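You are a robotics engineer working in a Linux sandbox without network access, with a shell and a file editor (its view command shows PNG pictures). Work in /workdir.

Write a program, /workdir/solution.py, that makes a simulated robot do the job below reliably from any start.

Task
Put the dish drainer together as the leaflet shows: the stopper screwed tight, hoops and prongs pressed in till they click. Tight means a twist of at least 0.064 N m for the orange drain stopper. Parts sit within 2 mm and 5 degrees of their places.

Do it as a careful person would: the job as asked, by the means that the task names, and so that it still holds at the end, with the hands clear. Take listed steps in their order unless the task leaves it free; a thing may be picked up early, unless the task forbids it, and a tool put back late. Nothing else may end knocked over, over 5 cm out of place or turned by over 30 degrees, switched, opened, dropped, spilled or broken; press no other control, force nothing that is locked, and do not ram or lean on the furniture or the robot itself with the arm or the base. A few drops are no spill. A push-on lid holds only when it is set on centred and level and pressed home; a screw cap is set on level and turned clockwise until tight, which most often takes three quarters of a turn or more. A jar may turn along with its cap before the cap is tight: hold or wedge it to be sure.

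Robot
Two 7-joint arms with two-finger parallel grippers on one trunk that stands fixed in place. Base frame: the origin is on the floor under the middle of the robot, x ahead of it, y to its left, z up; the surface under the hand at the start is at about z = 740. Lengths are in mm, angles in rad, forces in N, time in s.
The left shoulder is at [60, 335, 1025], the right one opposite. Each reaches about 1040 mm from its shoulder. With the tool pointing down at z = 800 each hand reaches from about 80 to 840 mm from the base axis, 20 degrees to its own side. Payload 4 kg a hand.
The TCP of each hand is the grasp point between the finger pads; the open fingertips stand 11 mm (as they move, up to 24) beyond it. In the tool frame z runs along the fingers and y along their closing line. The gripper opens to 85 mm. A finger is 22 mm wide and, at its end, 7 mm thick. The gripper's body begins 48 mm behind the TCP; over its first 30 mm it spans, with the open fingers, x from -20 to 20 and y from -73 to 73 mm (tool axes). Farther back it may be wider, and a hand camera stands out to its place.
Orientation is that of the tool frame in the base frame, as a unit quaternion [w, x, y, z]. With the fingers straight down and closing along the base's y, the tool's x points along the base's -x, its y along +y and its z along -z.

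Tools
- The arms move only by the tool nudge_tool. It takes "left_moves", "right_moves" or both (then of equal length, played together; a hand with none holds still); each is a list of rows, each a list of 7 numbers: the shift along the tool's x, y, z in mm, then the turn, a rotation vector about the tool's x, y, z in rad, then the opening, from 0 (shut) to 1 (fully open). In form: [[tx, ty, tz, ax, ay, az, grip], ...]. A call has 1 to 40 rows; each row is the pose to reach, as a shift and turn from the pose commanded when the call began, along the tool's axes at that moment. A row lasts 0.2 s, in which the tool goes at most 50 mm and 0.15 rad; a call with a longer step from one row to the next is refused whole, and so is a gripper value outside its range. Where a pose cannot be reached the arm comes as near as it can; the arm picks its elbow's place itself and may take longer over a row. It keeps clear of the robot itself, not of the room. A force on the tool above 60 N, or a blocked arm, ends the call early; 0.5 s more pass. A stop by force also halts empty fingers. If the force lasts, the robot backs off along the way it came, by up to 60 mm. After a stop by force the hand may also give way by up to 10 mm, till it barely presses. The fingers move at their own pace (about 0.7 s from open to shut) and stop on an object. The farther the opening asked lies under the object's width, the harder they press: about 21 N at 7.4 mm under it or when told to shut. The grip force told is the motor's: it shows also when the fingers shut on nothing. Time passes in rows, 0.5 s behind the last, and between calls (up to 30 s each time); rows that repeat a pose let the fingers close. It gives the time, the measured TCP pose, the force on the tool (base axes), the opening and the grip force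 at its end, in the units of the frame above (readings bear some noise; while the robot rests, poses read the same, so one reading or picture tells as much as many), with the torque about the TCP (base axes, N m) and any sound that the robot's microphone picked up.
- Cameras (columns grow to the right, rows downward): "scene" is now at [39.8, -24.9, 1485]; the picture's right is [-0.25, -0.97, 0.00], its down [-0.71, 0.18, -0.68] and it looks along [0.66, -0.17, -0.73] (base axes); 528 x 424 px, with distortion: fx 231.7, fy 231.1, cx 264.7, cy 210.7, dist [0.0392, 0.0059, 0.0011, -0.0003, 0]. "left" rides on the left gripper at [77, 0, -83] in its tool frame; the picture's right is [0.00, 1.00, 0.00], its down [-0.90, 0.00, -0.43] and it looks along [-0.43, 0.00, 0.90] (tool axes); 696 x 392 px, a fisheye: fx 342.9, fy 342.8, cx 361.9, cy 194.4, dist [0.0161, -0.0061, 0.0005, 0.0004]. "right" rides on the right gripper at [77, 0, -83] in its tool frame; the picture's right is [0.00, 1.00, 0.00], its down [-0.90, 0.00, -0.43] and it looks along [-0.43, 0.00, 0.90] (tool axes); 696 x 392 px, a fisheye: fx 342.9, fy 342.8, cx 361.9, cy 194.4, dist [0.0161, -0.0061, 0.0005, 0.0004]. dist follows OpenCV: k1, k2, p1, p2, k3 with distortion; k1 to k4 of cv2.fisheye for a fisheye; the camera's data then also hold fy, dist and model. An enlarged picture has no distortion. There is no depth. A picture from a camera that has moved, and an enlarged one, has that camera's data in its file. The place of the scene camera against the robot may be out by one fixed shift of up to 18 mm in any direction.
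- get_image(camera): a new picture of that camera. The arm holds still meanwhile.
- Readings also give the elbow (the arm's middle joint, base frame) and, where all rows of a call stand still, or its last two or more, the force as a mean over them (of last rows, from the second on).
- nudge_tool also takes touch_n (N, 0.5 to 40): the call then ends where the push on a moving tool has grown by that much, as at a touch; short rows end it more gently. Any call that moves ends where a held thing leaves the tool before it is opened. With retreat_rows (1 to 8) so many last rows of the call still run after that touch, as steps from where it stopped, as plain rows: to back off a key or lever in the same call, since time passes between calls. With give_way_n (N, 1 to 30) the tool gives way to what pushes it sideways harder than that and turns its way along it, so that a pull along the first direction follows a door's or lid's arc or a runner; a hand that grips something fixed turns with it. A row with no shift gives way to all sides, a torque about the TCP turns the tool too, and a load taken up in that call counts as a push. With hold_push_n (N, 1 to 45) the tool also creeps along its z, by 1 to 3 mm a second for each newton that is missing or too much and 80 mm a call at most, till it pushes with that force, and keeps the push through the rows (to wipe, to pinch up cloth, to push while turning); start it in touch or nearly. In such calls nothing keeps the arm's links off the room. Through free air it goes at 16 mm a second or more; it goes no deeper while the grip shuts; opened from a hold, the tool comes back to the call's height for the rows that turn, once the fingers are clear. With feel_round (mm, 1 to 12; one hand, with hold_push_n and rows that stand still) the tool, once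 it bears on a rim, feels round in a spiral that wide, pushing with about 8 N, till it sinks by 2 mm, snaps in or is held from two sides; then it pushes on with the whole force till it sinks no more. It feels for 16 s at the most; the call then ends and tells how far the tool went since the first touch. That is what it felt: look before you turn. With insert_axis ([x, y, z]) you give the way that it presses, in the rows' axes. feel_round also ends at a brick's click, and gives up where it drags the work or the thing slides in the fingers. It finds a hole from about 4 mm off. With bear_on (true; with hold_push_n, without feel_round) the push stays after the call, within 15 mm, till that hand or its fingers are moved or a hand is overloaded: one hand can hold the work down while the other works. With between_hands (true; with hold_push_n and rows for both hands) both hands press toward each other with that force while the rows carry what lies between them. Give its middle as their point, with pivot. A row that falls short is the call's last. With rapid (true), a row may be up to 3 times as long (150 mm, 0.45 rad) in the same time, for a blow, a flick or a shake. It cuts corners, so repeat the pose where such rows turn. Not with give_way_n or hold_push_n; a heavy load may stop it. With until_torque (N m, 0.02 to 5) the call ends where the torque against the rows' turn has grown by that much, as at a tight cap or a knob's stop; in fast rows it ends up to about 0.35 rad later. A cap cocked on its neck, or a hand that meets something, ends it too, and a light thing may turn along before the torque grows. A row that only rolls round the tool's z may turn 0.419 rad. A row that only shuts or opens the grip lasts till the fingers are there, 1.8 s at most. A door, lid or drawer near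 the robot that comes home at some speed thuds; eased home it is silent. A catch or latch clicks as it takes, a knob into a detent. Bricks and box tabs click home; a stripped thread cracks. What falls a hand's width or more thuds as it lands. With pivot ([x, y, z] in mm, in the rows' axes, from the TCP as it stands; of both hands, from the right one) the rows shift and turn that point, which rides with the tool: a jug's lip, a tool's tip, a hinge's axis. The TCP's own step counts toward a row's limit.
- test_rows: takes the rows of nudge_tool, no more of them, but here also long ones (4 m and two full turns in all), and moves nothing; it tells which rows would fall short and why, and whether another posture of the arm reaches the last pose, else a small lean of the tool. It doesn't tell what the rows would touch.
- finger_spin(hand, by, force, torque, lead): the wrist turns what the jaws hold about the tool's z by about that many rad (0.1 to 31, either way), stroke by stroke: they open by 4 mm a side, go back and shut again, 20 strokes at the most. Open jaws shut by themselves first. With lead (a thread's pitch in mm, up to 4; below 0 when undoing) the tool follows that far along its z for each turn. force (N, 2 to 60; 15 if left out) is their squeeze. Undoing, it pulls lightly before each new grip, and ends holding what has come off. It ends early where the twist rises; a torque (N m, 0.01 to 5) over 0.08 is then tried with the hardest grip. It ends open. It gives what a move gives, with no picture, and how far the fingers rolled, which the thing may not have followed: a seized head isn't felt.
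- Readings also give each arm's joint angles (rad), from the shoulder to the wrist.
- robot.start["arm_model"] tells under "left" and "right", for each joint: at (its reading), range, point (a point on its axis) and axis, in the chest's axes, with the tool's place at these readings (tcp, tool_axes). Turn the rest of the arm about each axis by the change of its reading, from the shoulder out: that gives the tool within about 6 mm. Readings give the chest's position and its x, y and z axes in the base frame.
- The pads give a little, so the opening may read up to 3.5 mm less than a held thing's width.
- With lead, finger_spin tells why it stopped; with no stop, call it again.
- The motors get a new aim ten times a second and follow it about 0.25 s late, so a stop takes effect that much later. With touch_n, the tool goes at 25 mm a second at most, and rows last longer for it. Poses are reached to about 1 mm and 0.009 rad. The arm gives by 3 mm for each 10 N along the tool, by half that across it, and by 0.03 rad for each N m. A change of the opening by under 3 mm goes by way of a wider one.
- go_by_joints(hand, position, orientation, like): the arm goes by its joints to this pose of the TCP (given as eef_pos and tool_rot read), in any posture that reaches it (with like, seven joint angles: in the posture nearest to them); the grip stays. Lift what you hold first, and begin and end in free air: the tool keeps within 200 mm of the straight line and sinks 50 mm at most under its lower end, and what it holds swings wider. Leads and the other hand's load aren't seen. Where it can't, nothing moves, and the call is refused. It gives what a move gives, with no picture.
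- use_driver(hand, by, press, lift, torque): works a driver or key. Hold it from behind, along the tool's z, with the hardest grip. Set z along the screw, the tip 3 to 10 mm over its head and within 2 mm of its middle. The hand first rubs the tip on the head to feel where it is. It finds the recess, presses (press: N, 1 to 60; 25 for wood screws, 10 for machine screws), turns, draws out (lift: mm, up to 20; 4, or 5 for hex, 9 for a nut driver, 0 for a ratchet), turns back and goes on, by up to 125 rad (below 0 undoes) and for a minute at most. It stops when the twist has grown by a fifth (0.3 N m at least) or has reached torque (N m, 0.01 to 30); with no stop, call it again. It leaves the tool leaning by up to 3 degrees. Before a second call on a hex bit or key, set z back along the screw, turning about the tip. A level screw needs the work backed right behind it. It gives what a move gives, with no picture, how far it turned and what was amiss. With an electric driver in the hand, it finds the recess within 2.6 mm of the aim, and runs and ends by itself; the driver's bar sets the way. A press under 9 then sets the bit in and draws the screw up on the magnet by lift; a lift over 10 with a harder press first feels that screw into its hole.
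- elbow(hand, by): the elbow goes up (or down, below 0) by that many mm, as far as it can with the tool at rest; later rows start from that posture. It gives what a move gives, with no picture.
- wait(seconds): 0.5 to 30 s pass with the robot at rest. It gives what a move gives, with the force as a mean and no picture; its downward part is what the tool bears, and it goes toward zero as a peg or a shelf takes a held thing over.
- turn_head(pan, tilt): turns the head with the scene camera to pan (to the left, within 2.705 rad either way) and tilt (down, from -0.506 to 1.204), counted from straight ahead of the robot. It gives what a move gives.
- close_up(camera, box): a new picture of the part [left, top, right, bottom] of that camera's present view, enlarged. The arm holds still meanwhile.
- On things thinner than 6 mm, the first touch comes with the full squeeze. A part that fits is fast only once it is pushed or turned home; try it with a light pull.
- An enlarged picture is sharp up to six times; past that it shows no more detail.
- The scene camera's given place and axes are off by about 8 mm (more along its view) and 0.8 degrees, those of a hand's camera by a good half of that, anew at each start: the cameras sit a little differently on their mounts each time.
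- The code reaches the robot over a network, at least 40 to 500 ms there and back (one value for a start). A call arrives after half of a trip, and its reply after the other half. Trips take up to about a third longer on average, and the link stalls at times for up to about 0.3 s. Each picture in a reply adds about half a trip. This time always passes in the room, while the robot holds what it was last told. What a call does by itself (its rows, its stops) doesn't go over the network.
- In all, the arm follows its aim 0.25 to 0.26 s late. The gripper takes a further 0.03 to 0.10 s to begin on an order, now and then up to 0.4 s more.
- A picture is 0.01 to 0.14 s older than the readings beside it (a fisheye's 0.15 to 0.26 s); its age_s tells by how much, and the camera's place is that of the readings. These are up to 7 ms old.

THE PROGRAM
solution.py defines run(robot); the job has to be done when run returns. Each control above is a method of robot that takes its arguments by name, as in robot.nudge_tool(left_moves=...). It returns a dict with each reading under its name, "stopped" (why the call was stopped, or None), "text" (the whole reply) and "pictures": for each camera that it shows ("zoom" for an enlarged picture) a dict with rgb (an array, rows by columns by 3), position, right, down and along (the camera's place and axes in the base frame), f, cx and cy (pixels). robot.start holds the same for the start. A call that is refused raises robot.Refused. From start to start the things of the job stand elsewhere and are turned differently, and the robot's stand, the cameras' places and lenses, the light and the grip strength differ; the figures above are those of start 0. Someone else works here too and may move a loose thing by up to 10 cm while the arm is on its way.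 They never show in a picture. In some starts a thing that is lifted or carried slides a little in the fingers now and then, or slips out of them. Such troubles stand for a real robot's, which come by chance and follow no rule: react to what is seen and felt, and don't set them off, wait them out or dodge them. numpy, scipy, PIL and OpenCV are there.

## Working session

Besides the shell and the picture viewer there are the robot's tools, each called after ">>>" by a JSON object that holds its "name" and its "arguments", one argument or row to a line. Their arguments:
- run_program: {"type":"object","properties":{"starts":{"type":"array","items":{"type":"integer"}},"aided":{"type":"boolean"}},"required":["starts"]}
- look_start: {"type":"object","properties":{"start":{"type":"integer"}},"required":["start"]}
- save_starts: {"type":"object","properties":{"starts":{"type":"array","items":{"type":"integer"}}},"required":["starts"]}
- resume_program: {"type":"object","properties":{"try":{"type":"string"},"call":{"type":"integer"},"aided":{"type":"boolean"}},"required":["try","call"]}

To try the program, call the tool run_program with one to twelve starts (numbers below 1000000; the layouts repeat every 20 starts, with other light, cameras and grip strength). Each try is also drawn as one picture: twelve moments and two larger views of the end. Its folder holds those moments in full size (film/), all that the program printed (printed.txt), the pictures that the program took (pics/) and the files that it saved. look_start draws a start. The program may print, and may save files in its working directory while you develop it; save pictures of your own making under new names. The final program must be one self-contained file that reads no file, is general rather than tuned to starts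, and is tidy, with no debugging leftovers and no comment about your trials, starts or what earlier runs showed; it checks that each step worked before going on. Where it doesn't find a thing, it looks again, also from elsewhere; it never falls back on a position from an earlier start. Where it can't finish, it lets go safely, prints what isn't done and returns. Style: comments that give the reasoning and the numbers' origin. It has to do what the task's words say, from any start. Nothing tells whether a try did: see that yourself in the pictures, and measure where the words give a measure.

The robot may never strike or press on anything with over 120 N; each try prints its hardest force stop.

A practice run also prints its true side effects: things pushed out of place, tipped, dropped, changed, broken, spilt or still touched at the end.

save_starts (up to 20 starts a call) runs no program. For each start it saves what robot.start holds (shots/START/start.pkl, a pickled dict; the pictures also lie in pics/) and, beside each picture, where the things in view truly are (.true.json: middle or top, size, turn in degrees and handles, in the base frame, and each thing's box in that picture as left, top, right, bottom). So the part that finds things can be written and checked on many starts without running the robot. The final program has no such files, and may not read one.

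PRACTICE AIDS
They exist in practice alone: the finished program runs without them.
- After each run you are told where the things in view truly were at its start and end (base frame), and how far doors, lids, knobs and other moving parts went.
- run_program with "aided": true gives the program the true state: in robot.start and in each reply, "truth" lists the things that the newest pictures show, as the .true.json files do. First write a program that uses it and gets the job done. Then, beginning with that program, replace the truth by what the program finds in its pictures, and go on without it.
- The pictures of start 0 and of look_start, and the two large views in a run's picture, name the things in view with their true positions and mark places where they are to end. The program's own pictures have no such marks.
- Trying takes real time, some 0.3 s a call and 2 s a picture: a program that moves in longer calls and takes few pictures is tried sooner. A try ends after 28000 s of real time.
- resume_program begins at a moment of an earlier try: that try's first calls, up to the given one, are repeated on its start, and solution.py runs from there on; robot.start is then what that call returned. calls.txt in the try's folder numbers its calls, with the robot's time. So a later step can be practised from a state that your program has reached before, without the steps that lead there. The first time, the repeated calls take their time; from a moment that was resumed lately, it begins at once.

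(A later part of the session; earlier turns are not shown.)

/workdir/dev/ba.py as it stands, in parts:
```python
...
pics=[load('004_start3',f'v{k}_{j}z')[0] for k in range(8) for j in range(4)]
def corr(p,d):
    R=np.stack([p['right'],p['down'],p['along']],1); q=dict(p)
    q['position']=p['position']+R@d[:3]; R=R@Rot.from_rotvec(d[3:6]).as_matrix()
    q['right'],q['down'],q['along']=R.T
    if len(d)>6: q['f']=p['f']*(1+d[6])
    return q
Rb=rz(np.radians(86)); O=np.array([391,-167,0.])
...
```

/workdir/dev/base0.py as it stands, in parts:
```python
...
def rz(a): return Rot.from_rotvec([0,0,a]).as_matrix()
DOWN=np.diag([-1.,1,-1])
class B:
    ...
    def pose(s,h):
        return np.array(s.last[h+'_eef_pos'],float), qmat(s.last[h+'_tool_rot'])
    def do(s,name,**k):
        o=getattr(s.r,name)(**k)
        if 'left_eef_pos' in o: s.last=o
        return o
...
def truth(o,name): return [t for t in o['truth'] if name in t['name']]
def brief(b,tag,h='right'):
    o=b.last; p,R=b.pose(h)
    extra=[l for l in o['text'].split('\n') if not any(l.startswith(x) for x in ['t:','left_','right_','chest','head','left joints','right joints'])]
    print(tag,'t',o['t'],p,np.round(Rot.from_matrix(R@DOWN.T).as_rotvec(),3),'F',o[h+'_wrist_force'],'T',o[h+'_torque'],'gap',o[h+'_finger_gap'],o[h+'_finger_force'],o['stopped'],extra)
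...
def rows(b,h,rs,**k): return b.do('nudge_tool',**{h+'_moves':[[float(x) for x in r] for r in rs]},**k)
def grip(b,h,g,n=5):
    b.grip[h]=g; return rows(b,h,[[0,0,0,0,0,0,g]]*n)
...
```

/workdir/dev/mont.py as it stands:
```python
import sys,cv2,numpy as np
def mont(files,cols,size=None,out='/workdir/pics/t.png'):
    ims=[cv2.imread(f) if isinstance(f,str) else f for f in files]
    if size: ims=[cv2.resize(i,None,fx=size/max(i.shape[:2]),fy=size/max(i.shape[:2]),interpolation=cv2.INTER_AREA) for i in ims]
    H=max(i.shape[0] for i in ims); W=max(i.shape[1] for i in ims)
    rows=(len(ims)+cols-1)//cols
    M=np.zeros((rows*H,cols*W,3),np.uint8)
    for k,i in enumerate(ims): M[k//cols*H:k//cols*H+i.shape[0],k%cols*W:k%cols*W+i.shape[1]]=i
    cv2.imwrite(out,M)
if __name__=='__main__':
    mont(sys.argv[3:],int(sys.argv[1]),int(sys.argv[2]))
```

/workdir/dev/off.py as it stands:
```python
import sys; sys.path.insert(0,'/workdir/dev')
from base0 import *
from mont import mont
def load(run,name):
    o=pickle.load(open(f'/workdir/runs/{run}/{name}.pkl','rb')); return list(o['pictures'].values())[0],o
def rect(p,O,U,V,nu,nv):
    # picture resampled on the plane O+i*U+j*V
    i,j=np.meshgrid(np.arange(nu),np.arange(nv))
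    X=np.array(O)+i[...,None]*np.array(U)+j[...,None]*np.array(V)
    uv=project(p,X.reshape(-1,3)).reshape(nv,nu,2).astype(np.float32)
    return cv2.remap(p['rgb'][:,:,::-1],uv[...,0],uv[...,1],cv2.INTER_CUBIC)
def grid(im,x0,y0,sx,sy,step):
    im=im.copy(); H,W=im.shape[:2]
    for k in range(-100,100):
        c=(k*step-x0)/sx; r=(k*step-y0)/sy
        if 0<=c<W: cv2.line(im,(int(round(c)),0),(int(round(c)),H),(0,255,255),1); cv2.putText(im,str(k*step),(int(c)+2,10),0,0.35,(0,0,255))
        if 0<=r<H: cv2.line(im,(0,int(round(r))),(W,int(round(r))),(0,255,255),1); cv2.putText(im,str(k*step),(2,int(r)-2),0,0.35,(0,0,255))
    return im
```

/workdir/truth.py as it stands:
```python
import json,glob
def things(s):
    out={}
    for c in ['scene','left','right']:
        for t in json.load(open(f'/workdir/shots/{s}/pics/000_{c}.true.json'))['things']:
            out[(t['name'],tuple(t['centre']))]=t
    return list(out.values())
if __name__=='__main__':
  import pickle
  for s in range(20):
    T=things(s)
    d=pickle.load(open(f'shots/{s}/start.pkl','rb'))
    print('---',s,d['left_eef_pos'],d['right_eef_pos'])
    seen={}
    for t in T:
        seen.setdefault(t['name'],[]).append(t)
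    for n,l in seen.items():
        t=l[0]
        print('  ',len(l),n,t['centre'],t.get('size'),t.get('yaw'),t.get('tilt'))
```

```bash
cd /workdir/runs/007_start3; grep -v "^left\|^right\|^chest\|^head" printed.txt | cut -c1-200 | head -28; python3 - <<'E'
import pickle
o=pickle.load(open('/workdir/runs/006_start3/stopL.pkl','rb'));print(o.keys())
E
```

```text
t: 101.9
fingers rolled: 17.279
strokes: 6
free t 107.1 [ 438.1 -126.3  783.4] [0.013 0.002 1.409] F [-0.2, -0.8, -0.4] T [0.01, -0.01, 0.01] gap 39.2 0.2 None []
grip t 111.2 [ 438.2 -126.3  783.5] [0.013 0.002 1.409] F [0.7, 0.0, 0.0] T [0.01, -0.04, 0.0] gap 25.3 38.6 None []
turn t 113.6 [ 438.1 -126.3  783.5] [0.013 0.002 1.31 ] F [0.2, 0.2, 0.4] T [0.02, 0.01, -0.02] gap 25.3 38.4 None []
turn t 116.0 [ 438.2 -126.4  783.5] [0.013 0.002 1.213] F [0.4, -0.4, -1.1] T [0.0, 0.02, -0.02] gap 25.3 38.7 None []
[([438.0, -126.0, 760.0], -112.0, 0), ([389.0, -165.0, 751.0], 85.0, 0)]
turn t 118.9 [ 438.2 -126.4  783.4] [0.013 0.    1.11 ] F [0.2, 1.2, -0.6] T [-0.02, 0.02, -0.02] gap 25.3 38.7 None []
turn t 121.2 [ 438.3 -126.4  783.4] [0.013 0.    1.01 ] F [-0.1, 0.0, 0.0] T [-0.06, 0.0, -0.02] gap 25.3 39.0 None []
[([438.0, -126.0, 760.0], -123.0, 0), ([389.0, -165.0, 751.0], 85.0, 0)]
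turn t 124.0 [ 438.3 -126.4  783.4] [0.012 0.    0.913] F [0.1, -0.3, -0.3] T [-0.01, -0.03, -0.03] gap 25.3 38.9 None []
turn t 126.5 [ 438.3 -126.5  783.3] [ 0.01  -0.002  0.815] F [-0.1, -0.1, 0.9] T [-0.03, -0.01, 0.01] gap 25.3 38.9 None []
[([438.0, -126.0, 760.0], -135.0, 0), ([390.0, -165.0, 751.0], 85.0, 0)]
turn t 129.3 [ 438.  -127.2  783.3] [0.006 0.    0.711] F [0.1, -1.8, 0.3] T [0.12, -0.1, -0.03] gap 25.3 39.0 None []
turn t 131.7 [ 438.2 -126.6  783.4] [0.008 0.    0.611] F [0.1, -0.7, -0.5] T [-0.02, -0.07, -0.02] gap 25.3 38.6 None []
[([438.0, -126.0, 760.0], -146.0, 0), ([389.0, -164.0, 751.0], 84.0, 0)]
turn t 134.5 [ 438.6 -126.7  783.3] [0.008 0.    0.514] F [-0.7, -0.6, -0.9] T [-0.03, -0.1, 0.0] gap 25.3 39.4 None []
turn t 136.9 [ 438.7 -126.5  783.3] [0.008 0.002 0.413] F [0.4, 0.2, -0.7] T [-0.03, -0.05, 0.01] gap 25.3 39.0 None []
[([439.0, -126.0, 760.0], -158.0, 0), ([389.0, -164.0, 751.0], 83.0, 0)]
turn t 139.7 [ 438.  -126.5  783.3] [0.008 0.002 0.311] F [0.2, 0.1, -0.2] T [-0.02, -0.06, -0.03] gap 25.3 38.2 None []
turn t 142.1 [ 438.7 -126.8  783.3] [0.008 0.002 0.214] F [0.2, -0.1, 0.3] T [-0.06, -0.26, 0.0] gap 25.3 38.8 None []
[([439.0, -127.0, 760.0], -169.0, 0), ([389.0, -164.0, 751.0], 83.0, 0)]
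turn t 145.0 [ 438.6 -126.6  783.2] [0.008 0.004 0.116] F [-1.0, -0.7, 0.2] T [-0.06, -0.21, -0.03] gap 25.3 38.6 None []
turn t 147.3 [ 438.  -127.3  783.1] [0.008 0.004 0.014] F [0.0, 0.5, -0.8] T [-0.05, -0.07, -0.02] gap 25.3 38.6 None []
[([438.0, -127.0, 760.0], 180.0, 0), ([388.0, -164.0, 751.0], 83.0, 0)]
pturn t 150.1 [ 438.2 -127.2  783. ] [ 0.006  0.004 -0.038] F [-2.3, -1.2, 11.3] T [-0.1, 0.07, 0.04] gap 25.3 38.7 None []
wait t 152.9 [ 438.3 -127.2  783. ] [ 0.006  0.004 -0.038] F [-2.0, -1.1, 11.9] T [-0.03, 0.08, 0.02] gap 25.3 39.0 None []
dict_keys(['stopped', 'text', 'taken', 'truth', 'pictures'])
```

```bash
cd /workdir; cat dev/base0.py > solution.py; cat >> solution.py <<'E'
def run(robot):
    b=B(robot); s=robot.start; h='right'
    def tr(n):
        o=b.do('get_image',camera='scene'); print([(t['centre'],t['yaw'],t['tilt']) for t in truth(o,n)+truth(o,'base')])
    def tz(tag):
        v=[b.do('wait',seconds=0.5)['right_torque'][2] for i in range(8)]
        print(tag,round(np.mean(v),3),round(np.std(v),3),np.round(Rot.from_matrix(b.pose(h)[1]@DOWN.T).as_rotvec()[2],3))
    tz('free')
    b.do('finger_spin',hand=h,by=10,force=25,torque=0.08,lead=2); brief(b,'spin'); tr('stopper'); tz('open')
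    grip(b,h,0,1); tz('grip')
    for i in range(16):
        rows(b,h,[[0,0,0,0,0,0.08*min(1,(k+1)/4),0] for k in range(6)],hold_push_n=14); 
        if 'heard' in b.last['text']: brief(b,'!!')
        tz('turn')
        if i%3==0: tr('stopper')
E
```

```text
(no output)
```

>>> {"name": "resume_program", "arguments": {
  "try": "runs/006_start3",
  "call": 22,
  "aided": true
}}

```text
start 3: the program ran to its end; ended at 360 s after 177 calls; force stops 0; side effects: drainer base is still touched; drainer plug is still touched; picture: runs/008_start3/film.png
truly, at the start (base frame, mm): teal drainer base middle [391.0, -167.0, 751.0], turned 86.0 degrees; white cutlery holder middle [516.0, -391.0, 785.0], turned 72.0 degrees; orange cutlery divider middle [379.0, -424.0, 793.0], turned -88.0 degrees; white plate hoop middle [447.0, 266.0, 791.0], turned -76.0 degrees; white plate hoop middle [457.0, 225.0, 791.0], turned -76.0 degrees; white plate hoop middle [466.0, 185.0, 791.0], turned -76.0 degrees; white plate hoop middle [476.0, 144.0, 791.0], turned -76.0 degrees; white plate hoop middle [486.0, 103.0, 791.0], turned -76.0 degrees; white plate hoop middle [496.0, 62.0, 791.0], turned -76.0 degrees; orange glass prong middle [358.0, 229.0, 797.0], turned 104.0 degrees; orange glass prong middle [372.0, 171.0, 797.0], turned 104.0 degrees; orange glass prong middle [386.0, 113.0, 797.0], turned 104.0 degrees; orange glass prong middle [400.0, 54.0, 797.0], turned 104.0 degrees; orange drain stopper middle [411.0, -423.0, 763.0], turned 82.0 degrees; dish cloth middle [416.0, 494.0, 740.0], its own corners [[289.0, 624.0, 741.0], [284.0, 375.0, 741.0], [537.0, 368.0, 741.0], [541.0, 617.0, 741.0]], 100% lying open; hoop board middle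 [437.0, 156.0, 750.0], turned -76.0 degrees
truly, at the end (base frame, mm): teal drainer base middle [382.0, -151.0, 751.0], turned 71.0 degrees; white cutlery holder middle [516.0, -391.0, 785.0], turned 72.0 degrees; white plate hoop middle [448.0, 268.0, 791.0], turned -76.0 degrees; white plate hoop middle [457.0, 228.0, 791.0], turned -76.0 degrees; white plate hoop middle [467.0, 187.0, 791.0], turned -76.0 degrees; white plate hoop middle [477.0, 146.0, 791.0], turned -76.0 degrees; white plate hoop middle [487.0, 105.0, 791.0], turned -76.0 degrees; white plate hoop middle [497.0, 64.0, 791.0], turned -76.0 degrees; orange glass prong middle [359.0, 231.0, 797.0], turned 104.0 degrees; orange glass prong middle [373.0, 173.0, 797.0], turned 104.0 degrees; orange glass prong middle [387.0, 115.0, 797.0], turned 104.0 degrees; orange glass prong middle [401.0, 56.0, 797.0], turned 104.0 degrees; orange drain stopper middle [439.0, -126.0, 760.0], turned 146.0 degrees; hoop board middle [438.0, 158.0, 750.0], turned -76.0 degrees; fittings board middle [440.0, -457.0, 754.0], turned -88.0 degrees; dish drainer leaflet middle [810.0, -115.0, 873.0], turned -103.0 degrees
free 0.0 0.017 -0.192
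spin t 137.8 [ 437.7 -125.   783.9] [ 0.01  -0.014  2.048] F [0.3, 0.1, -0.1] T [-0.03, 0.03, -0.05] gap 38.4 0.0 the twist at the wrist rose to the torque asked for ['fingers rolled: 1.658', 'strokes: 3', 'stopped: the twist at the wrist rose to the torque asked for']
[([439.0, -126.0, 760.0], 150.0, 0), ([382.0, -153.0, 751.0], 72.0, 0)]
open 0.0 0.021 2.048
grip -0.021 0.02 2.048
turn -0.024 0.023 1.962
[([439.0, -126.0, 760.0], 149.0, 0), ([383.0, -152.0, 751.0], 72.0, 0)]
turn -0.13 0.024 1.882
turn 0.074 0.037 1.813
turn 0.521 0.042 1.745
[([439.0, -126.0, 760.0], 146.0, 0), ([383.0, -152.0, 751.0], 72.0, 0)]
turn 0.486 0.034 1.666
turn 0.274 0.019 1.576
turn 0.35 0.036 1.499
[([440.0, -126.0, 760.0], 146.0, 0), ([383.0, -152.0, 751.0], 71.0, 0)]
turn 0.264 0.031 1.418
turn 0.178 0.023 1.335
turn 0.108 0.02 1.253
[([440.0, -126.0, 760.0], 146.0, 0), ([383.0, -152.0, 751.0], 71.0, 0)]
turn 0.024 0.028 1.175
turn -0.12 0.01 1.082
turn 0.222 0.099 1.015
[([439.0, -126.0, 760.0], 146.0, 0), ([383.0, -152.0, 751.0], 71.0, 0)]
turn 0.531 0.068 0.942
turn 0.394 0.04 0.858
turn 0.416 0.04 0.784
[([439.0, -126.0, 760.0], 146.0, 0), ([382.0, -151.0, 751.0], 71.0, 0)]
```

```bash
cd /workdir
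cd dev; python3 - <<'E'
from off import *
import json
ims=[]
p,o=load('006_start3','stopLz')
im=rect(p,[400-20,-180,940-0],[0.125,0,0],[0,0,-0.125],320,880); ims.append(grid(im,-20,0,.125,.125,10))
p,o=load('006_start3','divLz')
im=rect(p,[400-30,-180,960-5],[0.125,0,0],[0,0,-0.125],480,880); ims.append(grid(im,-30,5,.125,.125,10))
p,o=load('006_start3','holdertopz')
from ba import corr
d=pickle.load(open('ba.pkl','rb'))[0]; q=corr(p,d); Rb=rz(np.radians(83))
im=rect(q,np.array([436,-60.3,816.5])+Rb@[-35,-55,0],Rb@[0.125,0,0],Rb@[0,0.125,0],560,880); ims.append(grid(im,-35,-55,.125,.125,10))
p,o=load('003_start3','stopz'); q=corr(p,d); a=-1.5; u=np.array([-np.sin(a),np.cos(a),0])
im=rect(q,np.array([411,-423,749+60])-20*u,u*.125,[0,0,-.125],320,880); ims.append(grid(im,-20,60,.125,-.125,10))
cv2.imwrite('../pics/t.png',np.hstack(ims))
import sys; sys.path.insert(0,'..')
from truth import things
for s in range(20):
    T={t['name']:t for t in things(s)}
    if 'fittings board' in T:
        f=T['fittings board']; dv=T['orange cutlery divider']; print(s,f['size'],f['yaw'],dv['yaw'],np.round(rz(np.radians(f['yaw'])).T@(np.array(dv['centre'])-f['centre']),1))
o=pickle.load(open('../runs/003_start3/stop.pkl','rb'))
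for t in o['truth']:
    if 'board' in t['name'] or 'leaf' in t['name']: print(t)
E
```

```text
{'name': 'fittings board', 'centre': [440.0, -457.0, 754.0], 'size': [160.0, 190.0, 29.0], 'yaw': -88.0, 'tilt': 0, 'foot_top_z': [740.0, 769.0]}
```

View /workdir/pics/t.png

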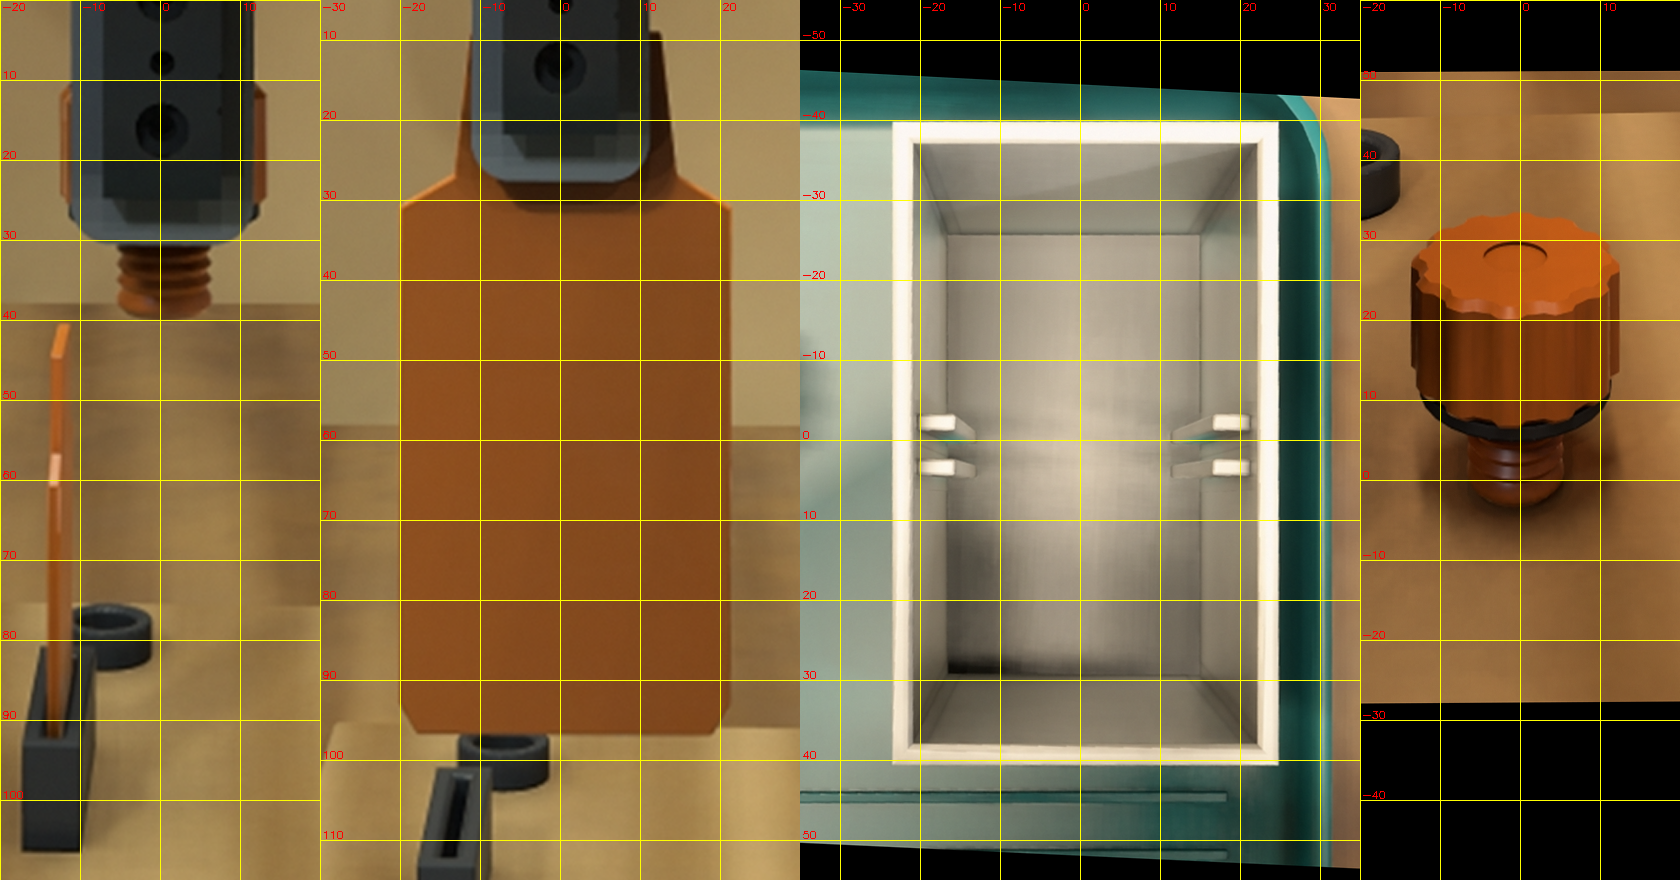

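```bash
cd /workdir
python3 - <<'E'
import pickle,numpy as np
for s in range(0,20,3):
    d=pickle.load(open(f'/workdir/shots/{s}/start.pkl','rb')); p=d['pictures']['right']; m=d['arm_model']['right']
    R=np.array(m['tool_axes']).T; C=np.stack([p['right'],p['down'],p['along']],1)
    print(s,np.round(R.T@(p['position']-d['right_eef_pos']),1),np.round(R.T@C,3).T.tolist(),p['f'],p['cx'],p['cy'],p['rgb'].shape,d['pictures']['scene']['rgb'].shape,d['pictures']['scene']['f'],d['chest position'])
E
cd dev; python3 - <<'E'
from ba import *
d=pickle.load(open('ba.pkl','rb'))[0]; ims=[]
Rb=rz(np.radians(86.07)); O=np.array([391.2,-167,0])
for k in [0,4,7]:
    q=corr(pics[k*4+1],d)
    im=rect(q,O+Rb@[75,-85,758],Rb@[0.125,0,0],Rb@[0,0.125,0],560,800); ims.append(grid(im,75,-85,.125,.125,10))
mont(ims,3)
E
```

```text
0 [ 76.1   0.3 -82.9] [[-0.0, 1.0, -0.001], [-0.903, -0.001, -0.43], [-0.43, 0.001, 0.903]] 342.9 361.9 194.4 (392, 696, 3) (424, 528, 3) 231.7 [0.0, -0.0, 1024.8]
3 [ 77.1   0.6 -83.2] [[-0.002, 1.0, 0.0], [-0.903, -0.002, -0.429], [-0.429, -0.001, 0.903]] 342.9 361.9 194.4 (392, 696, 3) (424, 528, 3) 259.4 [-0.0, 0.0, 1024.8]
6 [ 77.6  -0.8 -82.9] [[-0.002, 1.0, -0.001], [-0.903, -0.002, -0.429], [-0.429, -0.0, 0.903]] 342.9 361.9 194.4 (392, 696, 3) (424, 528, 3) 258.2 [0.1, -0.0, 1024.8]
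9 [ 77.2  -1.2 -83.1] [[-0.001, 1.0, -0.001], [-0.903, -0.001, -0.429], [-0.429, 0.0, 0.903]] 342.9 361.9 194.4 (392, 696, 3) (424, 528, 3) 193.3 [-0.0, 0.0, 1024.9]
12 [ 76.8  -0.6 -83.3] [[-0.001, 1.0, -0.001], [-0.903, -0.002, -0.429], [-0.429, 0.0, 0.903]] 342.9 361.9 194.4 (392, 696, 3) (424, 528, 3) 190.1 [0.2, 0.0, 1024.9]
15 [ 75.9  -0.3 -83.4] [[0.001, 1.0, -0.001], [-0.903, 0.0, -0.43], [-0.43, 0.002, 0.903]] 342.9 361.9 194.4 (392, 696, 3) (424, 528, 3) 200.6 [-0.1, 0.0, 1024.9]
18 [ 76.8  -1.  -83. ] [[0.001, 1.0, -0.001], [-0.902, 0.001, -0.431], [-0.431, 0.001, 0.902]] 342.9 361.9 194.4 (392, 696, 3) (424, 528, 3) 245.6 [0.1, 0.0, 1024.8]
```

View /workdir/pics/t.png

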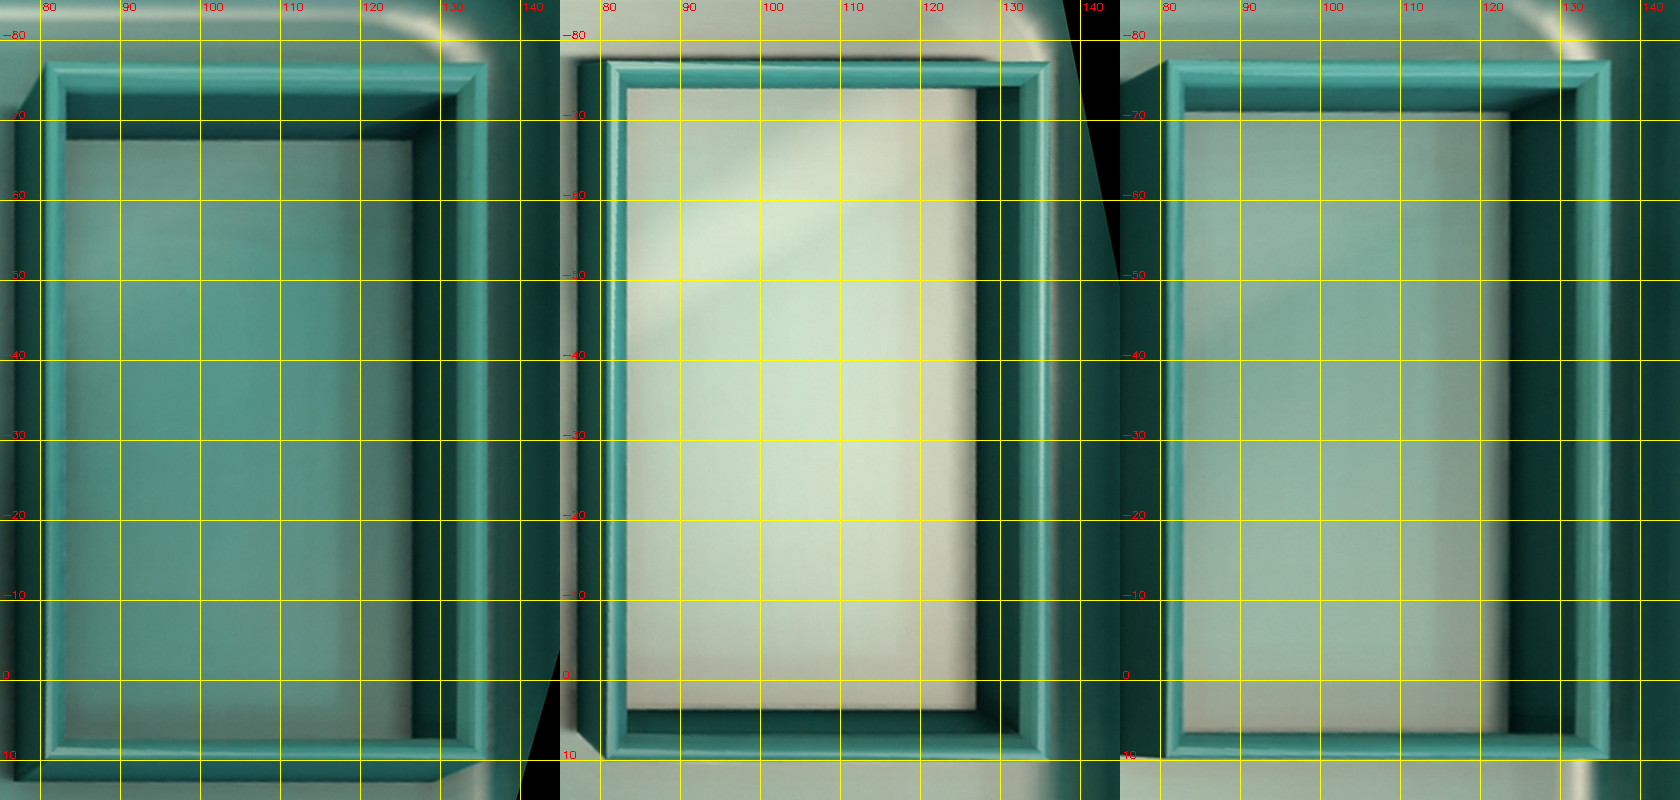

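```bash
cd /workdir/dev; python3 - <<'E'
from off import *
for run,names in [('004_start3',[f'v{k}{s}' for k in range(8) for s in ['z','_3z']]),('006_start3',['stopRz','holderRz','hholderz','holdertopz','divRz','hdivz','hdiv2z'])]:
  for n in names:
    p,o=load(run,n); t,R=o['pose']; C=np.stack([p['right'],p['down'],p['along']],1)
    N=np.array([[0,1,0],[-.9025,0,-.4307],[-.4307,0,.9025]]).T
    R2=C@N.T
    print(n,np.round(R2.T@(p['position']-t),2),np.round(Rot.from_matrix(R.T@R2).as_rotvec(),4), round(p['f'],1),round(p['cx'],1),round(p['cy'],1),p['rgb'].shape)
E
```

```text
v0z [ 7.756e+01 -6.000e-02 -8.264e+01] [0.002  0.0028 0.002 ] 496.6 345.3 419.6 (696, 696, 3)
v0_3z [ 7.757e+01  4.000e-02 -8.263e+01] [0.002  0.0028 0.002 ] 1310.2 -144.7 950.2 (696, 696, 3)
v1z [ 77.53  -0.21 -83.27] [ 0.0006  0.0015 -0.0016] 496.8 352.3 418.8 (696, 696, 3)
v1_3z [ 77.54  -0.19 -83.26] [ 0.0005  0.0016 -0.0017] 1499.4 270.5 1117.9 (696, 696, 3)
v2z [ 77.57  -0.79 -82.61] [ 0.0007 -0.0014  0.0013] 496.8 347.6 422.3 (696, 696, 3)
v2_3z [ 77.58  -0.77 -82.71] [ 0.0006 -0.0013  0.0012] 1377.4 769.7 1020.8 (696, 696, 3)
v3z [ 76.55  -0.38 -83.49] [ 0.0002 -0.0002 -0.002 ] 496.8 347.6 422.3 (696, 696, 3)
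v3_3z [ 76.43  -0.46 -83.43] [ 0.0003 -0.0005 -0.0022] 1325.8 921.6 701.5 (696, 696, 3)
v4z [ 76.18  -0.17 -83.53] [ 0.0007 -0.001  -0.0022] 496.6 350.0 422.4 (696, 696, 3)
v4_3z [ 76.18  -0.17 -83.53] [ 0.0007 -0.001  -0.0022] 1525.8 802.2 304.6 (696, 696, 3)
v5z [ 7.603e+01  2.000e-02 -8.336e+01] [-0.0005 -0.0006  0.0031] 496.8 347.6 423.3 (696, 696, 3)
v5_3z [ 7.612e+01  3.000e-02 -8.332e+01] [-0.0006 -0.0006  0.0032] 1497.9 835.7 274.9 (696, 696, 3)
v6z [ 75.98   0.25 -83.09] [ 0.0007 -0.0002  0.0013] 496.8 347.6 422.3 (696, 696, 3)
v6_3z [ 76.     0.25 -83.07] [0.0007 0.     0.0012] 1631.2 408.7 177.7 (696, 696, 3)
v7z [ 76.43   0.17 -83.14] [-0.0025 -0.0004 -0.0021] 496.6 354.6 422.8 (696, 696, 3)
v7_3z [ 76.42   0.18 -83.16] [-0.0025 -0.0006 -0.0023] 1568.8 -5.1 228.4 (696, 696, 3)
stopRz [ 76.57  -0.44 -83.11] [-0.0005 -0.0008  0.0033] 964.0 344.0 159.4 (696, 696, 3)
holderRz [ 76.69  -0.21 -83.1 ] [0.0007 0.0001 0.0031] 973.0 347.6 188.1 (696, 696, 3)
hholderz [ 76.46  -0.45 -83.05] [-0.0006  0.0001  0.0011] 1008.3 350.8 325.5 (696, 696, 3)
holdertopz [ 76.24  -0.42 -83.28] [ 0.0011 -0.0012  0.0009] 1301.4 360.3 574.1 (696, 696, 3)
divRz [ 76.45  -0.43 -83.15] [0.0008 0.0001 0.0023] 994.8 347.4 265.6 (696, 696, 3)
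hdivz [ 77.38  -0.87 -83.25] [0.0001 0.     0.0015] 1252.3 343.4 433.8 (696, 696, 3)
hdiv2z [ 77.59  -0.82 -83.05] [ 0.0006 -0.      0.0015] 1258.4 343.4 401.8 (696, 696, 3)
```

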